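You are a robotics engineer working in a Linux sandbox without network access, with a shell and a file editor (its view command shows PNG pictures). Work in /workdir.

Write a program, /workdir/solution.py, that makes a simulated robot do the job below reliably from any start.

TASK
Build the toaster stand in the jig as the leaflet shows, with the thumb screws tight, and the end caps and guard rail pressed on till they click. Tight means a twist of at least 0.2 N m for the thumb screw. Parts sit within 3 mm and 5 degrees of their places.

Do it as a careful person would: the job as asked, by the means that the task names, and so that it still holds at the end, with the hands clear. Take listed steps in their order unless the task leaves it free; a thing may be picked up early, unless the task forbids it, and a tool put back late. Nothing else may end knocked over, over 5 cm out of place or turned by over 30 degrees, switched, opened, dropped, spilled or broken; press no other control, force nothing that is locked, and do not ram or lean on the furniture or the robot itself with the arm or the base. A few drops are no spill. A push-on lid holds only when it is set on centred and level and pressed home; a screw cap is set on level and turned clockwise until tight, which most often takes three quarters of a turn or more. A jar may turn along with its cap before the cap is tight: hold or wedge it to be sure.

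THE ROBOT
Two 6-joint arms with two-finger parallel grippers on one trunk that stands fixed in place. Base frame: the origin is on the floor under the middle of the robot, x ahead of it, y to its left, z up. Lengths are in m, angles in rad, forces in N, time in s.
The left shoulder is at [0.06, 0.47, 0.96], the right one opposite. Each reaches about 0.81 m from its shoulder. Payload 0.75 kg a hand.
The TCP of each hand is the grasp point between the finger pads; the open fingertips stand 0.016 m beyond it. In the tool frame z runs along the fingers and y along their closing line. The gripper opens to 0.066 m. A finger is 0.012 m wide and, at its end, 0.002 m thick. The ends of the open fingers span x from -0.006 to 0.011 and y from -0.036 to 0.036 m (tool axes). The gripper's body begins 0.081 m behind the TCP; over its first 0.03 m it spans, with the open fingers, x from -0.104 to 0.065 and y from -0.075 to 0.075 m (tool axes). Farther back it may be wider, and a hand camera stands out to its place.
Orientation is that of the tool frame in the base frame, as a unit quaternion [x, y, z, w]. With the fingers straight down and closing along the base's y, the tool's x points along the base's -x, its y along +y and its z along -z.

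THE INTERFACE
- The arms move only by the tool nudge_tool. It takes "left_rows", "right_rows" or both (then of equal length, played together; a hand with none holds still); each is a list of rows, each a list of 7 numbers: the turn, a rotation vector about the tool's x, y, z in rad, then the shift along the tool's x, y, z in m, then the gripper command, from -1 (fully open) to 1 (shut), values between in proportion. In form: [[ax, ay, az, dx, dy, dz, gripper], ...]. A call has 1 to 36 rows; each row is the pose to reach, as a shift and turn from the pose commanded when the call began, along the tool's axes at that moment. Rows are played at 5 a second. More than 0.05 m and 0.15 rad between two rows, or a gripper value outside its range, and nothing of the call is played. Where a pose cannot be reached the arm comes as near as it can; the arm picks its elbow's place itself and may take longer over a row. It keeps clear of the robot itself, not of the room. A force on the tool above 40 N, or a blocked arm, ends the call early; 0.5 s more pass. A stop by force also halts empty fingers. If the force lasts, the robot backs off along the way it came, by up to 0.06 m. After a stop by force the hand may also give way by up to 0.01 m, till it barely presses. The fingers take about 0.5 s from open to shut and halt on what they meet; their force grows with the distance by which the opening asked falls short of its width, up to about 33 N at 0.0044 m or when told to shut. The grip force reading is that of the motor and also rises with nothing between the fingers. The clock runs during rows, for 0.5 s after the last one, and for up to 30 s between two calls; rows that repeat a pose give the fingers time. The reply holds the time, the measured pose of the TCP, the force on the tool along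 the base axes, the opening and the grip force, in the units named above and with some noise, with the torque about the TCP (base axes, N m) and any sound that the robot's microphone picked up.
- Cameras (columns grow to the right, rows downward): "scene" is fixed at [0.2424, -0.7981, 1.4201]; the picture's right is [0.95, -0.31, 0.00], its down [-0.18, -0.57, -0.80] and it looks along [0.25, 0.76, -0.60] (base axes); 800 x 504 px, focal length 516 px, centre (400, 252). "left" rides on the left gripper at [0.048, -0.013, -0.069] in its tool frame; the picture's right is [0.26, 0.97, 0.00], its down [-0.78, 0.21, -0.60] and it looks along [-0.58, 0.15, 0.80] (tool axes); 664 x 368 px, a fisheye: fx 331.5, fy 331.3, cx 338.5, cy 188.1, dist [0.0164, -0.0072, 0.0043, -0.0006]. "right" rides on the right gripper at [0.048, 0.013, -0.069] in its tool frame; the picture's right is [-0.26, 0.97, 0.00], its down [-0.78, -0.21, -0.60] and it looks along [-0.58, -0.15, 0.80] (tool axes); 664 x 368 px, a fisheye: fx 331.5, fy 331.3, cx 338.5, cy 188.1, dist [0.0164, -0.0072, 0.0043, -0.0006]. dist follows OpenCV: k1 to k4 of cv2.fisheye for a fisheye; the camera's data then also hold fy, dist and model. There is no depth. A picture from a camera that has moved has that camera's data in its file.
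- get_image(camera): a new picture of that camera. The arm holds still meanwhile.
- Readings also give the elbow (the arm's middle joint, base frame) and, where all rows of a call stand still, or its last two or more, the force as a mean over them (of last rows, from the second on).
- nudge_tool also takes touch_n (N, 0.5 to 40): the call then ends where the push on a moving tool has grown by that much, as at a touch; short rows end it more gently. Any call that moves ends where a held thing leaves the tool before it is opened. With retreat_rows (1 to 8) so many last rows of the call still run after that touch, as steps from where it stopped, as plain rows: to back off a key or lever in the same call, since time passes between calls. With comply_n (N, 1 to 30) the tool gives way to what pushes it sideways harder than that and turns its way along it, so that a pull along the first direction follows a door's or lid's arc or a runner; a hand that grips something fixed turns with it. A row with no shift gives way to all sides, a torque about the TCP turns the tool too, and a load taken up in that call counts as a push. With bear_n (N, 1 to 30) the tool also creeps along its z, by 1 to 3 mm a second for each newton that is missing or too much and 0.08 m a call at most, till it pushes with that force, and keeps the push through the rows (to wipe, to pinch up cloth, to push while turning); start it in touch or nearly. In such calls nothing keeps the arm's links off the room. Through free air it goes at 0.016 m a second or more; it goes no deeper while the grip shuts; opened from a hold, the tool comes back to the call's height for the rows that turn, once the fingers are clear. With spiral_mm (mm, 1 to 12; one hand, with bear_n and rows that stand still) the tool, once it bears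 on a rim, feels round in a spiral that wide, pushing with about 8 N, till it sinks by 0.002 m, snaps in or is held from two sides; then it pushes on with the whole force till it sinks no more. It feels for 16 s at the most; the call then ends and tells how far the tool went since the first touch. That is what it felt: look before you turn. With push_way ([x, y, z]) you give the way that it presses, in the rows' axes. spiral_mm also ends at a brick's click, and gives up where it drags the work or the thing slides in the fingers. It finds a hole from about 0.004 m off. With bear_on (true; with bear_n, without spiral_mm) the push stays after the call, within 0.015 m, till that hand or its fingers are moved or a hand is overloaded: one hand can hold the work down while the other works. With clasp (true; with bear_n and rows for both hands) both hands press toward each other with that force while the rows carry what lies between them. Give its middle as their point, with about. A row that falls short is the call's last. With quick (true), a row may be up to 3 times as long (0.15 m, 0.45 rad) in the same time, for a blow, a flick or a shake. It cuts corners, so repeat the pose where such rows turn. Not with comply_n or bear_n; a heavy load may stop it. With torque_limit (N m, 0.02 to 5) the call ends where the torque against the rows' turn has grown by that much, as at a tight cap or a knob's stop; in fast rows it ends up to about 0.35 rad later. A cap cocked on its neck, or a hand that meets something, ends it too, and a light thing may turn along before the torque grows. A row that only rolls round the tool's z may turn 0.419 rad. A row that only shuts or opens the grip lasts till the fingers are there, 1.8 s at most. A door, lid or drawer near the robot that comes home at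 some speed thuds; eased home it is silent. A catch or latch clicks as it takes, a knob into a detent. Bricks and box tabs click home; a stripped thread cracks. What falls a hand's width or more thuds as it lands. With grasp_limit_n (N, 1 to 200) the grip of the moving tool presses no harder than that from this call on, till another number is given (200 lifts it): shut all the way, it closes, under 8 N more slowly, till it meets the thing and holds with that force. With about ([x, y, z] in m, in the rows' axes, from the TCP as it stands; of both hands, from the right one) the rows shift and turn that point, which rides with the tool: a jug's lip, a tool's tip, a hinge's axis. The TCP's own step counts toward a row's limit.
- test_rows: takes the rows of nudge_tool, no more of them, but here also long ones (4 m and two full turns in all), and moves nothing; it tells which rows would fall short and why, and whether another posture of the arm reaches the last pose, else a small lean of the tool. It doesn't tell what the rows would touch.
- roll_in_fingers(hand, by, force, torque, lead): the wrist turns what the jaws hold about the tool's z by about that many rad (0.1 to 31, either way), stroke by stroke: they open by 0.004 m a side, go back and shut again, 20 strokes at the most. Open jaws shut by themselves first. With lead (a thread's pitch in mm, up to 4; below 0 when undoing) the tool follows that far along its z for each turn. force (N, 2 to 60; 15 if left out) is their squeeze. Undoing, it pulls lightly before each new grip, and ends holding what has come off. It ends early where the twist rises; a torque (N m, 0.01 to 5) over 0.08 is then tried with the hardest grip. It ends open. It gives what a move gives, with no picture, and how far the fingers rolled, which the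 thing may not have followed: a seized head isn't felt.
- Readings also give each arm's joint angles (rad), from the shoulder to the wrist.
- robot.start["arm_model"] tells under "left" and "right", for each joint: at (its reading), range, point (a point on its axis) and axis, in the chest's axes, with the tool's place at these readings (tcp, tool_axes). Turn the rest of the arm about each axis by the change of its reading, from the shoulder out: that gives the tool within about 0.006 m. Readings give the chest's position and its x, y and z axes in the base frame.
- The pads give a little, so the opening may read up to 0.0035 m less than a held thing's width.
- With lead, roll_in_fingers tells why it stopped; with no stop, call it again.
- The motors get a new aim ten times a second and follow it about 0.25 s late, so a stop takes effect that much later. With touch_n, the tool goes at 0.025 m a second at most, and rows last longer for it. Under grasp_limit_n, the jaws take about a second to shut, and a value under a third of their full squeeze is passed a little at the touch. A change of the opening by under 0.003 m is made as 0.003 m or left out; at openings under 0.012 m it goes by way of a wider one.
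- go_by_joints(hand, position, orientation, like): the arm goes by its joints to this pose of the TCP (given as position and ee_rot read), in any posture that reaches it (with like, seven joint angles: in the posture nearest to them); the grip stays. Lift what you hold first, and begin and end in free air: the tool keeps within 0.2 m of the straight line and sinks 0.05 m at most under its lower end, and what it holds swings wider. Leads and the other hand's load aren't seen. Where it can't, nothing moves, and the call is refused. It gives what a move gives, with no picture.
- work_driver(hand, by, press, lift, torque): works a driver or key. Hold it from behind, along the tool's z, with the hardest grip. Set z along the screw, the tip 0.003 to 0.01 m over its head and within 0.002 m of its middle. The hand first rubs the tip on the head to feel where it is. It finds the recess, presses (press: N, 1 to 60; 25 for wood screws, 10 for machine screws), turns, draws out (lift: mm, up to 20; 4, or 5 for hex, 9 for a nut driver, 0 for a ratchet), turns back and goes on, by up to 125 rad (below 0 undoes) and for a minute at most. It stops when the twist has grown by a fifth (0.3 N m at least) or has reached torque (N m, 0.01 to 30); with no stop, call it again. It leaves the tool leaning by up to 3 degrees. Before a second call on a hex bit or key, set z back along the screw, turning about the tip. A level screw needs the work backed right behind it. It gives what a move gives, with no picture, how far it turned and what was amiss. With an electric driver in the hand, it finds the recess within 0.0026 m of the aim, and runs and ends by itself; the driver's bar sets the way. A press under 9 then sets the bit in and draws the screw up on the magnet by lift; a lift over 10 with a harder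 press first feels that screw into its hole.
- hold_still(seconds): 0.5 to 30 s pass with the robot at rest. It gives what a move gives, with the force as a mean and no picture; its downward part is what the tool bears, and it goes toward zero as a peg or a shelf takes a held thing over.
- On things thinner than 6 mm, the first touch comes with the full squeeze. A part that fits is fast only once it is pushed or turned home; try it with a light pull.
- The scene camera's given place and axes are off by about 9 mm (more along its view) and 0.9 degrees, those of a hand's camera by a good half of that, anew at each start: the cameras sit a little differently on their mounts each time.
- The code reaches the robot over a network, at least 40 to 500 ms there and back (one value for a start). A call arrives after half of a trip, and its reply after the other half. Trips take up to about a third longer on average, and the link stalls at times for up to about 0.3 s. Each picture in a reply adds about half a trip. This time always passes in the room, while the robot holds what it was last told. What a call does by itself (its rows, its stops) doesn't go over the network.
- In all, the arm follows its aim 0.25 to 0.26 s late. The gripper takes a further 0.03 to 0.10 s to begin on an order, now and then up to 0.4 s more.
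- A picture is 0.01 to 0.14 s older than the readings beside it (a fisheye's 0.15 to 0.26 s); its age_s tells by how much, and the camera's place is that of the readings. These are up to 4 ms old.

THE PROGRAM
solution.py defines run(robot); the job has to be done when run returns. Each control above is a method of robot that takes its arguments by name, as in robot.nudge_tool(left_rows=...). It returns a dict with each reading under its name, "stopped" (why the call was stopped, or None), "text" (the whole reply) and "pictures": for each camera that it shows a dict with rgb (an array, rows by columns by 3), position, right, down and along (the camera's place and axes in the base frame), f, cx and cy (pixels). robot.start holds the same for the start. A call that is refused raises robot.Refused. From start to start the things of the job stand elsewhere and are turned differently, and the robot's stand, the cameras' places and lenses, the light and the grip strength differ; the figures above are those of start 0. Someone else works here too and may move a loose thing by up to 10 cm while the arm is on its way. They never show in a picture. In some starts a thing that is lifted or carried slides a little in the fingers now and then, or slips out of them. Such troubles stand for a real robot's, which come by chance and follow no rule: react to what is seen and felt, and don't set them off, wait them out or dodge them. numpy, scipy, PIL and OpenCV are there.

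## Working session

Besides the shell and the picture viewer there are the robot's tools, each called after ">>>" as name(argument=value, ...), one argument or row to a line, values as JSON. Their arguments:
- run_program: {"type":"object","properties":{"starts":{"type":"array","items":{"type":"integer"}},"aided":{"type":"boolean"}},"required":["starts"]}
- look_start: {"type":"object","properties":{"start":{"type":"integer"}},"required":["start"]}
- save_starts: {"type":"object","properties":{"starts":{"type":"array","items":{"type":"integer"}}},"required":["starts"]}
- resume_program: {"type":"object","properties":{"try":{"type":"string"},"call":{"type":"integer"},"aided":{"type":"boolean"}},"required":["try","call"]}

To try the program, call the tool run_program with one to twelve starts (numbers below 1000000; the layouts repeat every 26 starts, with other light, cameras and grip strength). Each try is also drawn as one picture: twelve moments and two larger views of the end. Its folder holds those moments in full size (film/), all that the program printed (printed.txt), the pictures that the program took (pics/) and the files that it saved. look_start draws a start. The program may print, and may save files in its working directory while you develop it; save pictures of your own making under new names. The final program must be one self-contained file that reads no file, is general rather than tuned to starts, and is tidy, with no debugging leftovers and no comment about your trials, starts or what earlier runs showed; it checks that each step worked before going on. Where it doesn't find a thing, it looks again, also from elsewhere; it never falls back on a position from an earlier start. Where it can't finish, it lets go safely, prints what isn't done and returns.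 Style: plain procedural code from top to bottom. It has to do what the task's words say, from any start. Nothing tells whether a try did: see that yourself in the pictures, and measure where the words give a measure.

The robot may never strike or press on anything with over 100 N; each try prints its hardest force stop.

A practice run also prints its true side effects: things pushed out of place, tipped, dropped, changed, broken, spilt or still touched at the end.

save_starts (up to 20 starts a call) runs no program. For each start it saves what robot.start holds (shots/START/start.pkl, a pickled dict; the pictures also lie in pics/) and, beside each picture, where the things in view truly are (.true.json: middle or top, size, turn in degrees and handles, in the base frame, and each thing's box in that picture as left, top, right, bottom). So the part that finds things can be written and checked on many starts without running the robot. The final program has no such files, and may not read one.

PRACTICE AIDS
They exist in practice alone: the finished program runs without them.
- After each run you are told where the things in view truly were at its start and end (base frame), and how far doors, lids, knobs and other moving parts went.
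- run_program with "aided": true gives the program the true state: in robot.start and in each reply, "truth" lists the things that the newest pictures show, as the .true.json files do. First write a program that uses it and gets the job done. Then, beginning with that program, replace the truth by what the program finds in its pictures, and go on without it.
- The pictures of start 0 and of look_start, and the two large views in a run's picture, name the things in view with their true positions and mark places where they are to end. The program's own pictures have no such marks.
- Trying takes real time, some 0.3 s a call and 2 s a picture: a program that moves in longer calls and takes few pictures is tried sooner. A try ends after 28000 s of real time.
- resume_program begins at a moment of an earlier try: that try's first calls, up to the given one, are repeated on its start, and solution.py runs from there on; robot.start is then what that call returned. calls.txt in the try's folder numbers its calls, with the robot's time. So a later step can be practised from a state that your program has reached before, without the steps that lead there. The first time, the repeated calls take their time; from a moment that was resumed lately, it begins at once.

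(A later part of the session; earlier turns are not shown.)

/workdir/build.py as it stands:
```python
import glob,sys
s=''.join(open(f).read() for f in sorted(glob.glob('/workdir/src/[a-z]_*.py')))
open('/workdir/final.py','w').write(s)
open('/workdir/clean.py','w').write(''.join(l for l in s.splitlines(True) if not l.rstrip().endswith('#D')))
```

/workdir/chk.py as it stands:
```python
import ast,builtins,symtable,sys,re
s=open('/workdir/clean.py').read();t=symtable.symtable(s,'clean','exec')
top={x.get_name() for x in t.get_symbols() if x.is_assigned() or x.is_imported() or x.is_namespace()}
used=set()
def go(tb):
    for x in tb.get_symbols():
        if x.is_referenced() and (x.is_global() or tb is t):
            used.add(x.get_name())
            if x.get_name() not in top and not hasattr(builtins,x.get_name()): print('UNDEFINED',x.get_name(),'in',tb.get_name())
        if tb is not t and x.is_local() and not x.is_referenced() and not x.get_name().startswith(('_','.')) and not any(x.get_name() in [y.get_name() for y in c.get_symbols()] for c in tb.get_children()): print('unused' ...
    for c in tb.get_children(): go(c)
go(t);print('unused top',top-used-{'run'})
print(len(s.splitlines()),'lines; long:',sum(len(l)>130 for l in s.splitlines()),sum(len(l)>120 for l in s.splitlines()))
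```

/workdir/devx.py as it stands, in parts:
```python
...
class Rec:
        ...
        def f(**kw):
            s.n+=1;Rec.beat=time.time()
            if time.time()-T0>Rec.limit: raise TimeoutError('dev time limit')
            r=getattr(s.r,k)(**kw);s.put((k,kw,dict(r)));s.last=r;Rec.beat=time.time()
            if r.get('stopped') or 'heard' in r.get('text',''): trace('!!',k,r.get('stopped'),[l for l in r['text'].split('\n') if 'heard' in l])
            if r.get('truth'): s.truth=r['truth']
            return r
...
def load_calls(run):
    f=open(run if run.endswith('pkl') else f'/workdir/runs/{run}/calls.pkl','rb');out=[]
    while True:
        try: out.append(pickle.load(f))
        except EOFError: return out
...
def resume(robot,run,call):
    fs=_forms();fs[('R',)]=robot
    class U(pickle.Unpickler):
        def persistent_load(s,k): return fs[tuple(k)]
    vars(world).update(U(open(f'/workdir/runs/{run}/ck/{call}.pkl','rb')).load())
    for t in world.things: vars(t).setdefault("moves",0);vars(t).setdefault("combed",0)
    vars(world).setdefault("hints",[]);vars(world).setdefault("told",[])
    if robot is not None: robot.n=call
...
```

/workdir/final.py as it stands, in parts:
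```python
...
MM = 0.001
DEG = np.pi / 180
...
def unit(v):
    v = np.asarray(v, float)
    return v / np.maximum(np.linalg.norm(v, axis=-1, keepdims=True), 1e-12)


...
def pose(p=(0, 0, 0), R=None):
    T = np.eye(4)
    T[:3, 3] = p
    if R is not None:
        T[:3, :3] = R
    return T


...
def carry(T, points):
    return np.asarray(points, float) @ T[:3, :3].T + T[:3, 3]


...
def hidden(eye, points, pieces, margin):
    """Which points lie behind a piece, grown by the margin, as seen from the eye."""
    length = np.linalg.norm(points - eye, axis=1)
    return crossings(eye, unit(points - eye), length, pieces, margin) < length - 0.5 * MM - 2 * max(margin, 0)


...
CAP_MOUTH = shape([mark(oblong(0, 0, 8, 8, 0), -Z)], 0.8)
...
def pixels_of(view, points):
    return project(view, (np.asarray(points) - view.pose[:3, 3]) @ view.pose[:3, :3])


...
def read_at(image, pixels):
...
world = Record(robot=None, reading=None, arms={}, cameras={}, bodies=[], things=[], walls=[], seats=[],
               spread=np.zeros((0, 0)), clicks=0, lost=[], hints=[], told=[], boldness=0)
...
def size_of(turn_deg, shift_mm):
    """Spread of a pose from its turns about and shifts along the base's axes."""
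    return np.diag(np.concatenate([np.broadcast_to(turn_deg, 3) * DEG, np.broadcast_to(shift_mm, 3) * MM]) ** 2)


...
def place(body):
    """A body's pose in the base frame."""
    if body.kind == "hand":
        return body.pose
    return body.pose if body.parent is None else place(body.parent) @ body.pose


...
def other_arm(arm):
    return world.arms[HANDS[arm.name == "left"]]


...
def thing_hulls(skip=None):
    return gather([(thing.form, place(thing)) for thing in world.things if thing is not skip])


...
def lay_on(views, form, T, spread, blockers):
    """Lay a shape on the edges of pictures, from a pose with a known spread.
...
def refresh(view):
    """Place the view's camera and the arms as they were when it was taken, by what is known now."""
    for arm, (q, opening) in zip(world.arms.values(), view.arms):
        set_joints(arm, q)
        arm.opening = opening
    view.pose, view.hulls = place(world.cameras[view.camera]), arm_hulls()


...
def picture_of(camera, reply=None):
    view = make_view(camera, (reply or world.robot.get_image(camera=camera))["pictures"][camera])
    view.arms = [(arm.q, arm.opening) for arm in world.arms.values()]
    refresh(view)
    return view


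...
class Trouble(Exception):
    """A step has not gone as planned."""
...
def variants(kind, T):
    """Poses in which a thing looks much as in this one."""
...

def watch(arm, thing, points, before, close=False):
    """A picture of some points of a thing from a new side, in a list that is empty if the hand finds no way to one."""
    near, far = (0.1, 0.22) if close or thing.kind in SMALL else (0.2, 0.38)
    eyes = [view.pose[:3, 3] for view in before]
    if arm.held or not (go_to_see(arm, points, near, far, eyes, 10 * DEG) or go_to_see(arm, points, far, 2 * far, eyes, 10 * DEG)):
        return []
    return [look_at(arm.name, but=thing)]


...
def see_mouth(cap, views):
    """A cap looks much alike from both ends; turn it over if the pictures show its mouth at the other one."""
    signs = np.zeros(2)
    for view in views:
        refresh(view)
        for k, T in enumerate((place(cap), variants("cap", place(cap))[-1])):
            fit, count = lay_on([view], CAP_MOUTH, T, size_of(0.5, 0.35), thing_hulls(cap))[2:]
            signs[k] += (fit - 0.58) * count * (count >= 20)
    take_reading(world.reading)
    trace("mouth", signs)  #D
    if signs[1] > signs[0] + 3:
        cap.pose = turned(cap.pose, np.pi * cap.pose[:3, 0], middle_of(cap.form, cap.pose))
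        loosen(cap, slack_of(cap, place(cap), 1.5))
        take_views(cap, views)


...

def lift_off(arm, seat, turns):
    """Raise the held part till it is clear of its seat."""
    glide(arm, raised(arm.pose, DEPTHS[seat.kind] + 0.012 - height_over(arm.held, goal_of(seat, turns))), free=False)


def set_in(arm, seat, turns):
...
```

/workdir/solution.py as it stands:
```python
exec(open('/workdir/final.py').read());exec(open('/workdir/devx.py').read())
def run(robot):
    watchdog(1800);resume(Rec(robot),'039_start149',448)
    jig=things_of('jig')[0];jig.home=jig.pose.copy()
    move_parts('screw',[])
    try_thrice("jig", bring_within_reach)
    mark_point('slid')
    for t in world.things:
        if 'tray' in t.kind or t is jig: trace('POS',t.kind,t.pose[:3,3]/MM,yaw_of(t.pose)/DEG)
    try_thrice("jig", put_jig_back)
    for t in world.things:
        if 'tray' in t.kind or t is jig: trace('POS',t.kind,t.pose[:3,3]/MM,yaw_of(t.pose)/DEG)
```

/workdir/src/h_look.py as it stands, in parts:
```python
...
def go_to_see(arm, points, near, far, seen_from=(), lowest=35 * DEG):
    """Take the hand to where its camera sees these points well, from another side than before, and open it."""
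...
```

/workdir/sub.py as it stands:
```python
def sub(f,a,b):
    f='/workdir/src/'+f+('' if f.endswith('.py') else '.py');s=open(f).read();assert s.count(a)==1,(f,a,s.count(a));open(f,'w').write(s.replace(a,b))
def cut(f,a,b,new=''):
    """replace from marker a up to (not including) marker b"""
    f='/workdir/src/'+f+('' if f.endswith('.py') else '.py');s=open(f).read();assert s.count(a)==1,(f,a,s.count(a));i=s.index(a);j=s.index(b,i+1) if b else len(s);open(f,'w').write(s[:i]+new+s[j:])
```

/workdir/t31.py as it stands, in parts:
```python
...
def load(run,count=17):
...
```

```bash
cd /workdir && cat src/c_vision.py
```

```text
# ---------------------------------------------------------------- pictures

MAPS, NUMBERS = {}, itertools.count()


def project(view, local):
    """Pixels of points given in the camera's frame."""
    if view.dist is None:
        flat = local[..., :2] / np.maximum(local[..., 2:], 1e-3)
    else:
        r = np.sqrt(local[..., :1] ** 2 + local[..., 1:2] ** 2) + 1e-9
        angle = np.arctan2(r, local[..., 2:])
        a2 = np.minimum(angle, 1.4) ** 2
        k = view.dist.tolist()
        flat = local[..., :2] * (angle / r * (1 + a2 * (k[0] + a2 * (k[1] + a2 * (k[2] + a2 * k[3])))))
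    return flat * view.focal.astype(flat.dtype) + view.centre.astype(flat.dtype)


def pixels_of(view, points):
    return project(view, (np.asarray(points) - view.pose[:3, 3]) @ view.pose[:3, :3])


def rays_of(view, pixels):
    flat = (np.atleast_2d(pixels).astype(float) - view.centre) / view.focal
    if view.dist is None:
        local = unit(np.column_stack([flat, np.ones(len(flat))]))
    else:
        r = np.maximum(np.linalg.norm(flat, axis=1), 1e-9)
        angle, k = r.copy(), view.dist
        for _ in range(4):
            a2 = angle ** 2
            angle = r / (1 + a2 * (k[0] + a2 * (k[1] + a2 * (k[2] + a2 * k[3]))))
        local = np.column_stack([flat * (np.sin(angle) / r)[:, None], np.cos(angle)])
    return local @ view.pose[:3, :3].T


def in_picture(view, pixels, border=3):
    h, w = view.rgb.shape[:2]
    inside = (pixels > border).all(-1) & (pixels[..., 0] < w - 1 - border) & (pixels[..., 1] < h - 1 - border)
    if view.dist is not None:
        inside &= np.linalg.norm((pixels - view.centre) / view.focal, axis=-1) < 1.06
    return inside


def read_at(image, pixels):
    shape_in = pixels.shape[:-1]
    flat = pixels.reshape(-1, 2).astype(np.float32)
    count = len(flat)
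    flat = np.vstack([flat, np.zeros((-count % 512 + 512, 2), np.float32)]).reshape(-1, 512, 2)
    out = cv2.remap(image, flat, None, cv2.INTER_LINEAR, borderMode=cv2.BORDER_REPLICATE)
    return out.reshape(-1, *image.shape[2:])[:count].reshape(*shape_in, *image.shape[2:])


def make_view(camera, picture):
    fisheye = picture.get("model") == "fisheye"
    view = Record(camera=camera, rgb=np.asarray(picture["rgb"]), number=next(NUMBERS), fits={},
                  focal=np.array([picture["f"], picture.get("fy", picture["f"])], float),
                  centre=np.array([picture["cx"], picture["cy"]], float),
                  dist=np.array(picture["dist"], float) if fisheye else None,
                  pose=pose(picture["position"], axes_from(picture["along"], picture["down"])))
    if not fisheye:
        view.centre -= 0.5
    return view


def kept(make):
    """Keep the latest maps that a function has made of pictures."""
    def fetch(view, *details):
        key = (make, view.number, *details)
        MAPS[key] = MAPS.pop(key) if key in MAPS else make(view, *details)
        while sum(maps.nbytes for maps in MAPS.values()) > 80e6:
            del MAPS[next(iter(MAPS))]
        return MAPS[key]
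    return fetch


def packed(maps, blur=0):
    """Maps in hundredths; blurred ones need only every second pixel."""
    return np.array([np.round((m[::2, ::2] if blur > 1 else m) * 100).astype(np.int8) for m in maps])


def blurred(image, blur):
    return cv2.GaussianBlur(image.astype(np.float32), (0, 0), blur)


@kept
def image_of(view):
    return blurred(view.rgb, 0.7)


def contrast(slope, level):
    """Edge strength from 0 to 1; the same step counts for more in the dark."""
    power = (slope ** 2).mean(-1)
    return power / (power + (0.9 + 0.022 * level) ** 2)


def ramp(value, low, high):
    return np.clip((value - low) / (high - low), 0, 1)


@kept
def thin_edges(view):
    """For eight directions, the strength of the edges that run that way, in hundredths."""
    image = image_of(view)
    gx, gy = (cv2.Sobel(image, cv2.CV_32F, a, 1 - a, scale=1 / 8) for a in (1, 0))
    xx, yy, xy = (cv2.transform(product, np.full((1, 3), 1 / 3)) for product in (gx * gx, gy * gy, gx * gy))
    angle, size = 0.5 * np.arctan2(2 * xy, xx - yy), np.sqrt(xx + yy)
    grid = np.stack(np.meshgrid(np.arange(size.shape[1]), np.arange(size.shape[0])), -1).astype(np.float32)
    way = np.stack([np.cos(angle), np.sin(angle)], -1)
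    ridge = size > 0.5
    for sign in SIDES:
        ridge &= size >= cv2.remap(size, grid + sign * way, None, cv2.INTER_LINEAR)
    strength = contrast(size[ridge, None] * 0.7, image[ridge].mean(-1))
    maps = np.zeros((8, *size.shape), np.int8)
    maps[:, ridge] = packed(strength * np.cos(angle[ridge] - np.arange(8)[:, None] * np.pi / 8) ** 16)
    return maps


@kept
def edge_maps(view, blur):
    """For eight directions, how near each pixel is to an edge that runs that way; about 0 on average."""
    near = [np.minimum(blurred(thin, blur) * 0.025 * blur, 1) for thin in thin_edges(view)]
    return packed((m - 0.7 * cv2.blur(m, (int(8 * blur + 9),) * 2) for m in near), blur)


@kept
def tone_maps(view, blur):
    """For each tone, how well each pixel has it; steel has no colour and is known by its edges."""
    if blur:
        return packed((blurred(m, blur) / 100 for m in tone_maps(view, 0)), blur)
    image = blurred(view.rgb, 1)
    level, logs = cv2.transform(image, np.full((1, 3), 1 / 3)), np.log(image + 8)
    red, yellow = logs[..., 0] - logs[..., 1], logs[..., 1] - logs[..., 2]
    few = np.stack([red, yellow, level], -1)[::5, ::5].reshape(-1, 3)
    few = few[few[:, 2] >= np.percentile(few[:, 2], 60)]
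    colour = np.hypot(few[:, 0], few[:, 1])
    pale = np.median(few[colour <= max(0.2, np.percentile(colour, 20))], 0)
    red, yellow, level = red - pale[0], yellow - pale[1], level / max(pale[2], 1)
    lit, colour = ramp(level, 0.12, 0.2), np.hypot(red, yellow)
    edges = np.minimum(blurred(thin_edges(view).sum(0), 2) / 32, 1)
    maps = {"dark": ramp(level, 0.62, 0.42) * ramp(colour, 0.32, 0.2),
            "orange": ramp(red, 0.27, 0.37) * ramp(yellow, 0.15, 0.3) * lit,
            "teal": ramp(red, -0.15, -0.3) * lit,
            "brass": ramp(yellow - 1.6 * np.maximum(red, 0.05), 0.08, 0.18) * lit,
            "white": ramp(colour, 0.2, 0.1) * ramp(level, 0.45, 0.65) * np.minimum(blurred(edges, 5) * 4, 1),
            "steel": edges,
            "wood": ramp(red, 0.04, 0.1) * ramp(red, 0.34, 0.27) * ramp(yellow, 0.1, 0.18) * lit}
    return packed(maps.get(tone, 0 * level) for tone in TONES)


def look_up(make, view, blur, layer, pixels):
    maps, pixels = make(view, blur), pixels / 2 if blur > 1 else pixels
    u = np.clip(pixels[..., 0] + 0.5, 0, maps.shape[2] - 1).astype(np.int32)
    v = np.clip(pixels[..., 1] + 0.5, 0, maps.shape[1] - 1).astype(np.int32)
    return maps.ravel()[(layer * maps.shape[1] + v) * maps.shape[2] + u] * np.float32(0.01)


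def outline(view, form, T, blockers=None, fingers=None, spacing=3.0, hulls=True):
    """The visible edge points of a placed shape, with their pixels and how these move with it."""
    eye = view.pose[:3, 3]
    to = form.points - carry(inverse(T), eye)
    distance = np.linalg.norm(to, axis=1)
    left, right = (to * form.left).sum(1) / distance, (to * form.right).sum(1) / distance
    rim = left * right < 0
    keep = rim | ((left < -0.05) & (right < -0.05) & ~form.smooth)
    across = np.linalg.norm(np.cross(to, form.tangents), axis=1) / distance
    keep &= form.rank < form.pitch * across / distance * view.focal[0] / spacing
    index = np.nonzero(keep)[0]
    points = carry(T, form.points[index])
    local = (points - eye) @ view.pose[:3, :3]
    pixels = project(view, local)
    keep = in_picture(view, pixels) & (local[:, 2] > 0.01)
    for pieces, margin in ((blockers, -0.15 * MM), (fingers, 0.8 * MM)):
        if pieces is not None and keep.any():
            keep[keep] = ~hidden(eye, points[keep], pieces, margin)
    index, points, local, pixels = index[keep], points[keep], local[keep], pixels[keep]
    slope = np.stack([project(view, local + 1e-5 * axis) - pixels for axis in view.pose[:3, :3]], -1) / 1e-5
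    along = unit(np.einsum("nij,nj->ni", slope, form.tangents[index] @ T[:3, :3].T))
    normal = np.column_stack([-along[:, 1], along[:, 0]])
    outward = np.einsum("nij,nj->ni", slope, (form.left + form.right)[index] @ T[:3, :3].T)
    normal *= np.where((normal * outward).sum(1) < 0, -1, 1)[:, None]
    lever = (points - T[:3, 3])[:, None, :]
    motion = np.concatenate([np.cross(lever, slope), slope], -1)
    return Record(index=index, points=points, pixels=pixels, normal=normal, motion=motion, slope=slope,
                  rate=np.einsum("ni,nij->nj", normal, motion), rim=rim[index], tone=form.tone[index])


def find_edges(view, line, reach):
    """For each point of an outline the few strongest edges across it: their offsets and strengths."""
    offsets = np.arange(-reach - 1, reach + 1.25, 0.5)
    along = np.column_stack([-line.normal[:, 1], line.normal[:, 0]])[:, None]
    at = line.pixels[:, None] + offsets[None, :, None] * line.normal[:, None]
    colours = sum(read_at(image_of(view), at + side * along) for side in (-1, 0, 1)) / 3
    slope = colours[:, 2:] - colours[:, :-2]
    size = np.sqrt((slope ** 2).mean(-1))
    strength = contrast(slope, colours[:, 1:-1].mean(-1))
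    dark = (line.tone == TONES.index("dark")) & line.rim
    strength *= np.where(dark[:, None] & (slope.sum(-1) < 0), 0.25, 1)
    coloured = TONE_WEIGHTS[line.tone] > 1
    inside = look_up(tone_maps, view, 0, line.tone[:, None], at[:, 1:-1] - 2.5 * line.normal[:, None]) if coloured.any() else 0
    strength *= np.where(coloured[:, None], 0.15 + 0.85 * inside, 1)
    before, middle, after = size[:, :-2], size[:, 1:-1], size[:, 2:]
    strength = np.where((middle >= before) & (middle > after), strength[:, 1:-1], 0)
    place = offsets[2:-2] + 0.25 * (before - after) / np.minimum(before - 2 * middle + after, -1e-6)
    best = np.argsort(-strength, 1)[:, :4]
    line.found = np.clip(np.take_along_axis(place, best, 1), -reach - 1, reach + 1)
    line.strength = np.take_along_axis(strength, best, 1)


def pull_of(line, shift, blur):
    """Where the edges near each point draw it, and how firmly."""
    near = line.strength * np.exp(-0.5 * ((line.found - shift[:, None]) / blur) ** 2)
    total = near.sum(1)
    return (near * line.found).sum(1) / np.maximum(total, 1e-9), total / (total + 0.25)


def map_score(view, line, pixels, blur):
    layer = np.round(np.arctan2(line.normal[:, 1], line.normal[:, 0]) / (np.pi / 8)).astype(int) % 8
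    score = look_up(edge_maps, view, blur, layer, pixels) @ np.where(line.rim, 1.0, 0.6)
    weight = TONE_WEIGHTS[line.tone] * line.rim
    if not weight.any():
        return score
    pixels, across, tone = pixels[:, weight > 0], (blur + 1) * line.normal[weight > 0], line.tone[weight > 0]
    inside, outside = (look_up(tone_maps, view, blur, tone, pixels + side * across) for side in SIDES)
    return score + (inside - 0.6 * outside) @ weight[weight > 0]


def search(sights, spread, count=1500):
    """The step, drawn from a spread, that lays the outlines best on their pictures' edges.

    A sight is a view, an outline and the matrix that maps the step to that outline's own step.
    """
    sights = [(view, line, line.motion @ M) for view, line, M in sights if len(line.index)]
    if not sights:
        return np.zeros(len(spread))
    values, vectors = np.linalg.eigh(spread)
    root = vectors * np.sqrt(np.maximum(values, 0))
    moves = [(motion @ root).astype(np.float32) for _, _, motion in sights]
    every = np.concatenate(moves).reshape(-1, len(spread))
    sizes, ways = np.linalg.eigh(every.T @ every / len(every) * 2)
    sizes = np.sqrt(np.maximum(sizes, 1e-9))
    total = sum(len(line.index) for _, line, _ in sights)
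    tries = np.vstack([np.zeros(len(spread)), RANDOM.normal(size=(count, len(spread))) * 1.2])
    blurs = [b for b in (8, 4, 2) if b < sizes.max() * 0.7] + [2, 1, 1]
    for blur in blurs:
        score = -0.5 * (tries ** 2).sum(1) * (0.01 * total + 0.3)
        for (view, line, _), move in zip(sights, moves):
            pixels = line.pixels.astype(np.float32) + np.tensordot(tries.astype(np.float32), move, (1, 2))
            score += map_score(view, line, pixels, blur)
        best = tries[np.argsort(-score)[:count // 40]]
        jitter = RANDOM.normal(size=(count // 2, len(spread))) * np.minimum(0.6, 0.6 * blur / sizes) @ ways.T
        tries = np.vstack([best, best[(RANDOM.random(count // 2) ** 2 * len(best)).astype(int)] + jitter])
    return root @ best[0]
```

```bash
cd /workdir && cat > t91.py <<'E'
import sys,glob,re,os
exec(open('/workdir/final.py').read());exec(open('/workdir/devx.py').read())
def trace(*a): pass
out=[]
for run in sorted(os.listdir('runs')):
    if not re.match(r'03[4-9]',run) or not os.path.exists(f'runs/{run}/log.txt'): continue
    cks={int(f[:-4]) for f in os.listdir(f'runs/{run}/ck')}
    calls=[int(l.split()[0]) for l in open(f'runs/{run}/log.txt') if ' held ' in l and l.split()[0].isdigit()]
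    C=None
    for c in sorted(set(calls)&cks):
        try: resume(None,run,c)
        except Exception as e: continue
        H=[a for a in world.arms.values() if a.held and a.held.kind=='cap']
        if not H: continue
        if C is None: C=load_calls(run)
        k,kw,r=C[c]
        if k!='get_image': continue
        cap=H[0].held
        v=picture_of(kw['camera'],r);refresh(v)
        for k,T in enumerate((place(cap),variants('cap',place(cap))[-1])):
            cos=-unit(v.pose[:3,3]-T[:3,3])@T[:3,2]
            if cos<0.05: continue
            fit,count=lay_on([v],CAP_MOUTH,T,size_of(.5,.35),thing_hulls(cap))[2:]
            g=np.linspace(-14,14,113)*MM
            P=carry(T,np.stack([*np.meshgrid(g,g),np.zeros((113,113))],-1).reshape(-1,3))
            im=read_at(v.rgb,pixels_of(v,P)).reshape(113,113,3)
            hid=hidden(v.pose[:3,3],P,v.hulls,.8*MM).reshape(113,113)
            out.append((run,c,k,cos,fit,count,im,hid))
    del C
pickle.dump(out,open('v/mouth.pkl','wb'));print(len(out))
E
timeout 550 python t91.py 2>&1 | tail -3
```

```text
111
```

```bash
cd /workdir && cat > t92.py <<'E'
import pickle,numpy as np,cv2
D=pickle.load(open('v/mouth.pkl','rb'));D.sort(key=lambda d:d[3]);ims=[]
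for run,c,k,cos,fit,count,im,hid in D:
    i=np.clip(im[:,:,::-1]*1.8,0,255).astype(np.uint8);i[hid]=(60,0,60);i=cv2.resize(i,(130,130))
    i=np.pad(i,((0,26),(0,2),(0,0)))
    cv2.putText(i,f'{run[1:3]}_{run[9:]} {c} k{k}',(1,141),0,.38,(255,255,255),1);cv2.putText(i,f'c{cos:.2f} f{fit:.2f} n{count}',(1,153),0,.38,(0,255,255),1);ims.append(i)
while len(ims)%14: ims.append(ims[0]*0)
cv2.imwrite('v/c.png',np.vstack([np.hstack(ims[i:i+14]) for i in range(0,len(ims),14)]))
E
python t92.py
```

```text
(no output)
```

View /workdir/v/c.png

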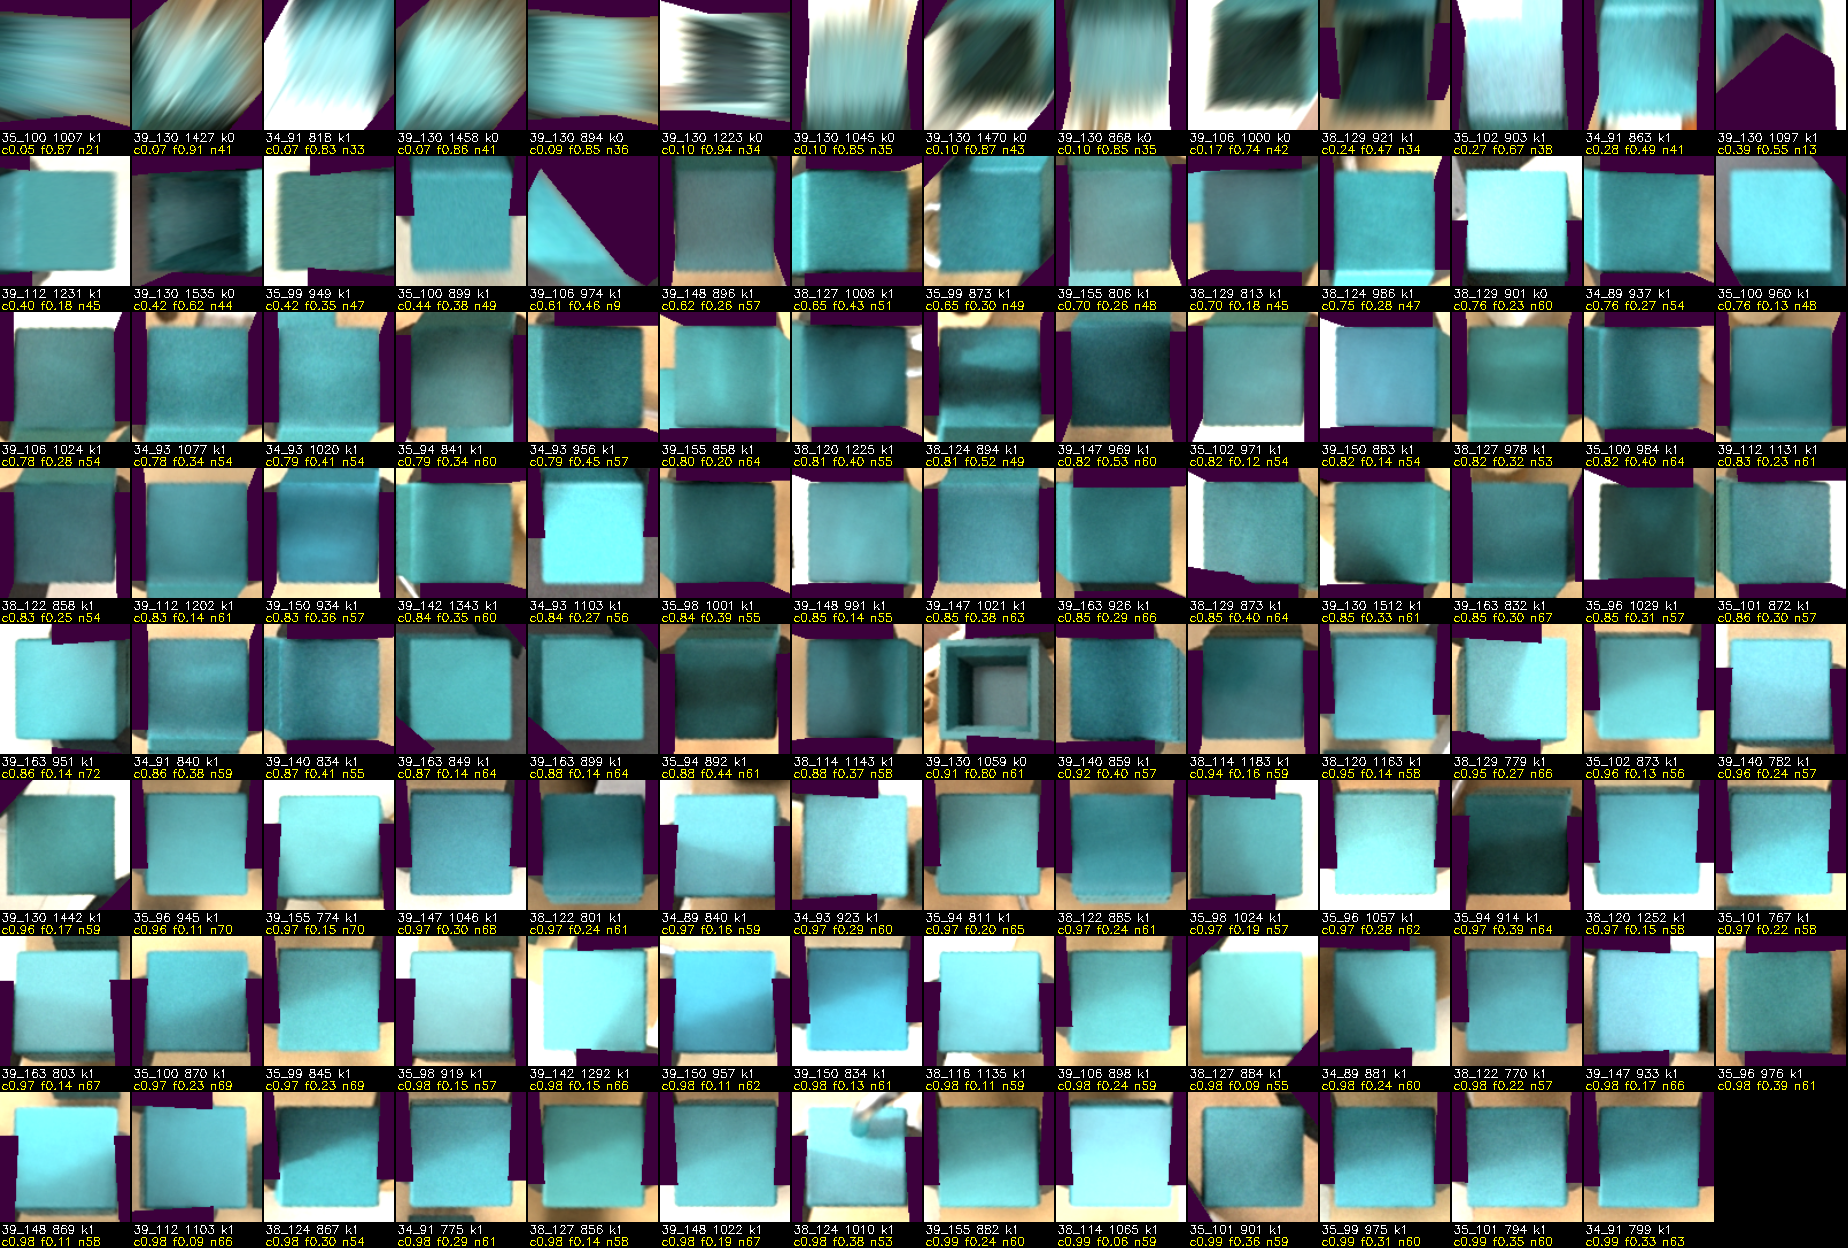

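```bash
cd /workdir && cat src/h_look.py && python - <<'E'
exec(open('sub.py').read())
sub('l_hands','''            fit, count = lay_on([view], CAP_MOUTH, T, size_of(0.5, 0.35), thing_hulls(cap))[2:]
            signs[k] += (fit - 0.58) * count * (count >= 20)
''','''            if unit(T[:3, 3] - view.pose[:3, 3]) @ T[:3, 2] > 0.35:
                fit, count = lay_on([view], CAP_MOUTH, T, size_of(0.5, 0.35), thing_hulls(cap))[2:]
                signs[k] += (fit - 0.58) * count * (count >= 20)
''')
sub('l_hands','''    """A cap looks much alike from both ends; turn it over if the pictures show its mouth at the other one."""''',
'''    """A cap looks much alike from both ends; turn it over if pictures that face an end show its mouth at the other one."""''')
sub('l_hands','''def watch(arm, thing, points, before, close=False):''','''def watch(arm, thing, points, before, close=False, lowest=10 * DEG):''')
sub('l_hands','''(go_to_see(arm, points, near, far, eyes, 10 * DEG) or go_to_see(arm, points, far, 2 * far, eyes, 10 * DEG)):''',
'''(go_to_see(arm, points, near, far, eyes, lowest) or go_to_see(arm, points, far, 2 * far, eyes, lowest)):''')
sub('l_hands','''        lift_off(arm, seat, turns)
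    raise Trouble("it does not go in")''','''        lift_off(arm, seat, turns)
        if thing.kind == "cap":
            top = carry(place(thing), thing.form.corners[thing.form.corners[:, 2] > 0.01] + MM * Z)
            see_mouth(thing, watch(other_arm(arm), thing, top, [], lowest=35 * DEG))
    raise Trouble("it does not go in")''')
E
python build.py && python chk.py | grep -v '^unused '; cat mkfull.sh
```

```text
# ---------------------------------------------------------------- looking

WIDE_OPEN = 0.066


def viewpoints(arm, target, near, far, lowest, count):
    """Poses of the hand from which its camera has the target above or between its fingers."""
    height = RANDOM.uniform(np.sin(lowest), 1, count)
    around = RANDOM.uniform(0, 2 * np.pi, count)
    ways = -np.column_stack([np.sqrt(1 - height ** 2) * np.cos(around), np.sqrt(1 - height ** 2) * np.sin(around), height])
    across = unit(np.cross(ways, RANDOM.normal(size=(count, 3))))
    axes = np.stack([across, np.cross(ways, across), ways], -1)
    off_centre = RANDOM.normal(size=(count, 3)) * (0.08, 0.12, 0) + (-0.2, 0, 0)
    cameras = np.tile(np.eye(4), (count, 1, 1))
    cameras[:, :3, :3] = axes @ Rotation.from_rotvec(off_centre).as_matrix()
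    cameras[:, :3, 3] = target - ways * RANDOM.uniform(near, far, (count, 1))
    return cameras @ inverse(world.cameras[arm.name].pose), cameras[:, :3, 3], ways


def in_sight(arm, tools, points):
    """For poses of the open hand, the share of some points that are in its camera's picture and clear of its fingers."""
    camera = world.cameras[arm.name].pose
    local = (points - tools[:, None, :3, 3]) @ tools[:, :3, :3]
    fingers = gather([(FINGER_HULLS[side], pose((0, side * 0.4875 * WIDE_OPEN, 0))) for side in SIDES])
    clear = ~hidden(camera[:3, 3], local.reshape(-1, 3), fingers, 3 * MM).reshape(local.shape[:2])
    ahead = carry(inverse(camera), local)
    return (clear & (abs(ahead[..., :2]) < ahead[..., 2:] * (1, 0.5)).all(-1)).mean(1)


def go_to_see(arm, points, near, far, seen_from=(), lowest=35 * DEG):
    """Take the hand to where its camera sees these points well, from another side than before, and open it."""
    points = np.atleast_2d(points)
    target = points.mean(0)
    tools, eyes, ways = viewpoints(arm, target, near, far, lowest, 4000)
    q = readings_for(arm, tools)
    merit = -1.2 * joint_span(q, arm.q) - 0.5 * np.linalg.norm(eyes - target, axis=1) / far - 0.3 * ways[:, 2]
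    for eye in seen_from:
        merit -= 1.2 * ramp(np.arccos(np.clip(ways @ unit(target - eye), -1, 1)), 50 * DEG, 0) * (norm(target - eye) < 1.3 * far)
    usable = np.nonzero((leeway(q) > 0.12) & (q[:, 2] > 0.8))[0]
    if len(usable):
        merit[usable] += 3 * in_sight(arm, tools[usable], points)
        usable = usable[np.argsort(-merit[usable])][:150]
        usable = usable[arm_gap(arm, q[usable], WIDE_OPEN) >= 0.03][:40]
    pieces = gather([(form, T) for form, T in obstacles([arm.held], walls=False)] + hulls_of(other_arm(arm)))
    for k in usable:
        merit[k] -= 3 * hidden(eyes[k], points, pieces, -1.5 * MM).mean()
    arrived = any(travel(arm, q[k]) for k in sorted(usable, key=lambda k: -merit[k])[:4])
    if arrived and arm.grip > -1:
        set_grip(arm, -1.0)
    return arrived


def orange_spots(view):
    """The orange blobs that have about the size of a socket: their pixels, places on the table and sizes."""
    mask = (tone_maps(view, 0)[TONES.index("orange")] > 50).astype(np.uint8)
    _, _, stats, centres = cv2.connectedComponentsWithStats(cv2.morphologyEx(mask, cv2.MORPH_CLOSE, np.ones((5, 5))))
    spots = []
    for centre, area in zip(centres[1:], stats[1:, 4]):
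        ray = rays_of(view, centre)[0]
        distance = (TABLE + SOCKETS[0, 2] - view.pose[2, 3]) / min(ray[2], -1e-3)
        size = np.sqrt(area) / view.focal[0] * distance
        if area >= 40 and 0.014 < size < 0.06:
            spots.append(Record(pixel=centre, point=view.pose[:3, 3] + distance * ray, size=size))
    return spots


def take_sockets(view, jig):
    """Take a picture's orange blobs for the jig's sockets, the likeliest pair first; gives how many are taken."""
    refresh(view)
    pairs, taken = list(itertools.product(orange_spots(view), range(4))), 0
    while pairs:
        options, moves = [], rates_between(jig, world.cameras[view.camera])
        for spot, k in pairs:
            point, across = carry(jig.pose, SOCKETS[k]), any_axes(rays_of(view, spot.pixel)[0])[:, :2].T
            rates, miss = across @ (step_at(jig.pose[:3, 3], point) @ moves)[3:], across @ (view.pose[:3, 3] - point)
            noise = np.eye(2) * np.interp(spot.size, (0.018, 0.032), (0.011, 0.004)) ** 2
            options.append((miss @ np.linalg.solve(rates @ world.spread @ rates.T + noise, miss), spot, k, rates, miss, noise))
        surprise, spot, k, *lesson = min(options, key=lambda option: option[0])
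        if surprise > 12:
            break
        learn(*lesson)
        refresh(view)
        pairs, taken = [pair for pair in pairs if pair[0] is not spot and pair[1] != k], taken + 1
    return taken


def jig_from(views):
    """The jig's rough pose from its orange sockets, or None if fewer than three show."""
    spots = [spot.point for view in views for spot in orange_spots(view)]
    if len(spots) < 3:
        return None
    spots = np.array(spots) * (1, 1, 0)
    best, found = 0, None
    for yaw in np.arange(-90, 90, 3) * DEG:
        corners = SOCKETS * (1, 1, 0) @ turn(yaw * Z).T
        for middle in (spots[:, None] - corners).reshape(-1, 3):
            near = np.exp(-(cdist(spots, middle + corners) / 0.04) ** 2)
            if np.sort(near.max(0))[1] > 0.3 and near.sum() + 2 * near.max(0).sum() > best:
                best = near.sum() + 2 * near.max(0).sum()
                middle = middle + np.average(spots[:, None] - corners - middle, (0, 1), near + 1e-9)
                found = pose(middle + TABLE * Z, turn(yaw * Z))
    return found


def park(arm):
    rest = readings_for(arm, pose((0.27, -0.5 * arm.sign, 1.1), np.diag([-1.0, 1, -1])))
    return joint_span(arm.q, rest) < 0.03 or travel(arm, rest, tries=((0.025, 400), (0.013, 1200), (0.006, 2400)))


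def views_of(arm, points, count, near, far, before=(), lowest=35 * DEG, fit=True):
    """Pictures of some points from other sides than before; what is known already is fitted to each."""
    views = []
    for _ in range(count):
        if go_to_see(arm, points, near, far, [view.pose[:3, 3] for view in (*before, *views)], lowest):
            views.append(look(arm.name) if fit else picture_of(arm.name))
    return views
3523 lines; long: 31 103
#!/bin/sh
# self-contained dev build (logs + checkpoints) as solution.py
cd /workdir; python build.py; cat final.py devx.py > solution.py
printf '\njob=run\ndef run(robot):\n    Rec.limit=%s;watchdog(Rec.limit+900)\n    try: job(Rec(robot))\n    except TimeoutError as e: print(e)\n' ${1:-5400} >> solution.py
```

```bash
cd /workdir && python - <<'E'
exec(open('sub.py').read())
sub('l_hands','''            top = carry(place(thing), thing.form.corners[thing.form.corners[:, 2] > 0.01] + MM * Z)
            see_mouth(thing, watch(other_arm(arm), thing, top, [], lowest=35 * DEG))''','''            see_mouth(thing, watch(other_arm(arm), thing, carry(place(thing), 0.02 * Z), [], lowest=35 * DEG))''')
E
./mkfull.sh 6000 && python chk.py | grep -v '^unused '; sed -n 1,17p devx.py; sed -n 85,123p devx.py
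```

```text
3522 lines; long: 31 103
# dev helpers, exec'd after final.py
import pickle,time,sys,json
np.set_printoptions(precision=3,suppress=True,linewidth=200)
class Rec:
    limit=1e9
    def __init__(s,robot,out='calls.pkl'):
        s.r=robot;s.start=robot.start;s.Refused=robot.Refused;s.f=open(out,'wb');s.n=0;s.truth=robot.start.get('truth');s.put(('start',{},dict(robot.start)))
    def put(s,x): pickle.dump(x,s.f);s.f.flush()
    def __getattr__(s,k):
        def f(**kw):
            s.n+=1;Rec.beat=time.time()
            if time.time()-T0>Rec.limit: raise TimeoutError('dev time limit')
            r=getattr(s.r,k)(**kw);s.put((k,kw,dict(r)));s.last=r;Rec.beat=time.time()
            if r.get('stopped') or 'heard' in r.get('text',''): trace('!!',k,r.get('stopped'),[l for l in r['text'].split('\n') if 'heard' in l])
            if r.get('truth'): s.truth=r['truth']
            return r
        return f
        while True:
            time.sleep(2)
            if time.time()-t0>seconds or time.time()-Rec.beat>idle:
                print('WATCHDOG',time.time()-t0,flush=True);faulthandler.dump_traceback(file=sys.__stderr__);os._exit(3)
    Rec.beat=time.time();threading.Thread(target=w,daemon=True).start()

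# ---- logging, snapshots, checkpoints
import os
def _f(x):
    if isinstance(x,(float,np.floating)): return '%.2f'%x if abs(x)<10 else '%.1f'%x
    if isinstance(x,np.ndarray): return '['+' '.join('%.1f'%v for v in x.ravel())+']'
    if isinstance(x,(tuple,list)): return '('+' '.join(map(_f,x))+')'
    return str(x)
T0=time.time();LOG=None
def trace(*a):
    global LOG
    if LOG is None: LOG=open('log.txt','w')
    r=world.robot;LOG.write('%d %.0f/%.0f %s\n'%(getattr(r,'n',0),time.time()-T0,time.process_time(),' '.join(map(_f,a))));LOG.flush()
def snap(view):
    n=getattr(world.robot,'n',0);os.makedirs('snap',exist_ok=True)
    cv2.imwrite('snap/%d.jpg'%n,overlay(view,text=str(n)),[cv2.IMWRITE_JPEG_QUALITY,88]);return ''
def in_hand_text(arm):
    t=arm.held;G=inverse(t.pose)
    if not hasattr(t,'G0') or t.G0[0] is not arm: t.G0=(arm,t.pose.copy())
    s=step_at(t.G0[1][:3,3],np.array([.003,0,.006]))@step_between(t.G0[1],t.pose);return _f(np.r_[s[:3]/DEG,s[3:]/MM])+' op %.1f'%(arm.opening/MM)
def grip_text(g,P):
    T=P@g.tool;z=T[:3,2];return '%s t%.0f az%.0f m%.0f %s'%(g.arm.name[0],np.arccos(-z[2])/DEG,np.arctan2(z[1],z[0])/DEG,g.margin/MM,np.round(g.tool[:3,3]/MM).astype(int))
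def plan_text(th,p):
    return '%s %.2f %s -> %s %s'%(p.way,p.cost,grip_text(p.first,place(th)),grip_text(p.last,p.to.pose),getattr(getattr(p.to,'seat',None),'name',''))
def _forms(): return {**{('F',k):v for k,v in FORMS.items()},('R',):world.robot}
def mark_point(label=''):
    r=world.robot
    if not isinstance(r,Rec): return
    ids={id(v):k for k,v in _forms().items()}
    class P(pickle.Pickler):
        def persistent_id(s,o): return ids.get(id(o))
    os.makedirs('ck',exist_ok=True);rd=world.reading;world.reading={k:v for k,v in rd.items() if k!='pictures'}
    with open('ck/%d.pkl'%r.n,'wb') as f: P(f).dump(vars(world))
    trace('CK',label)
```

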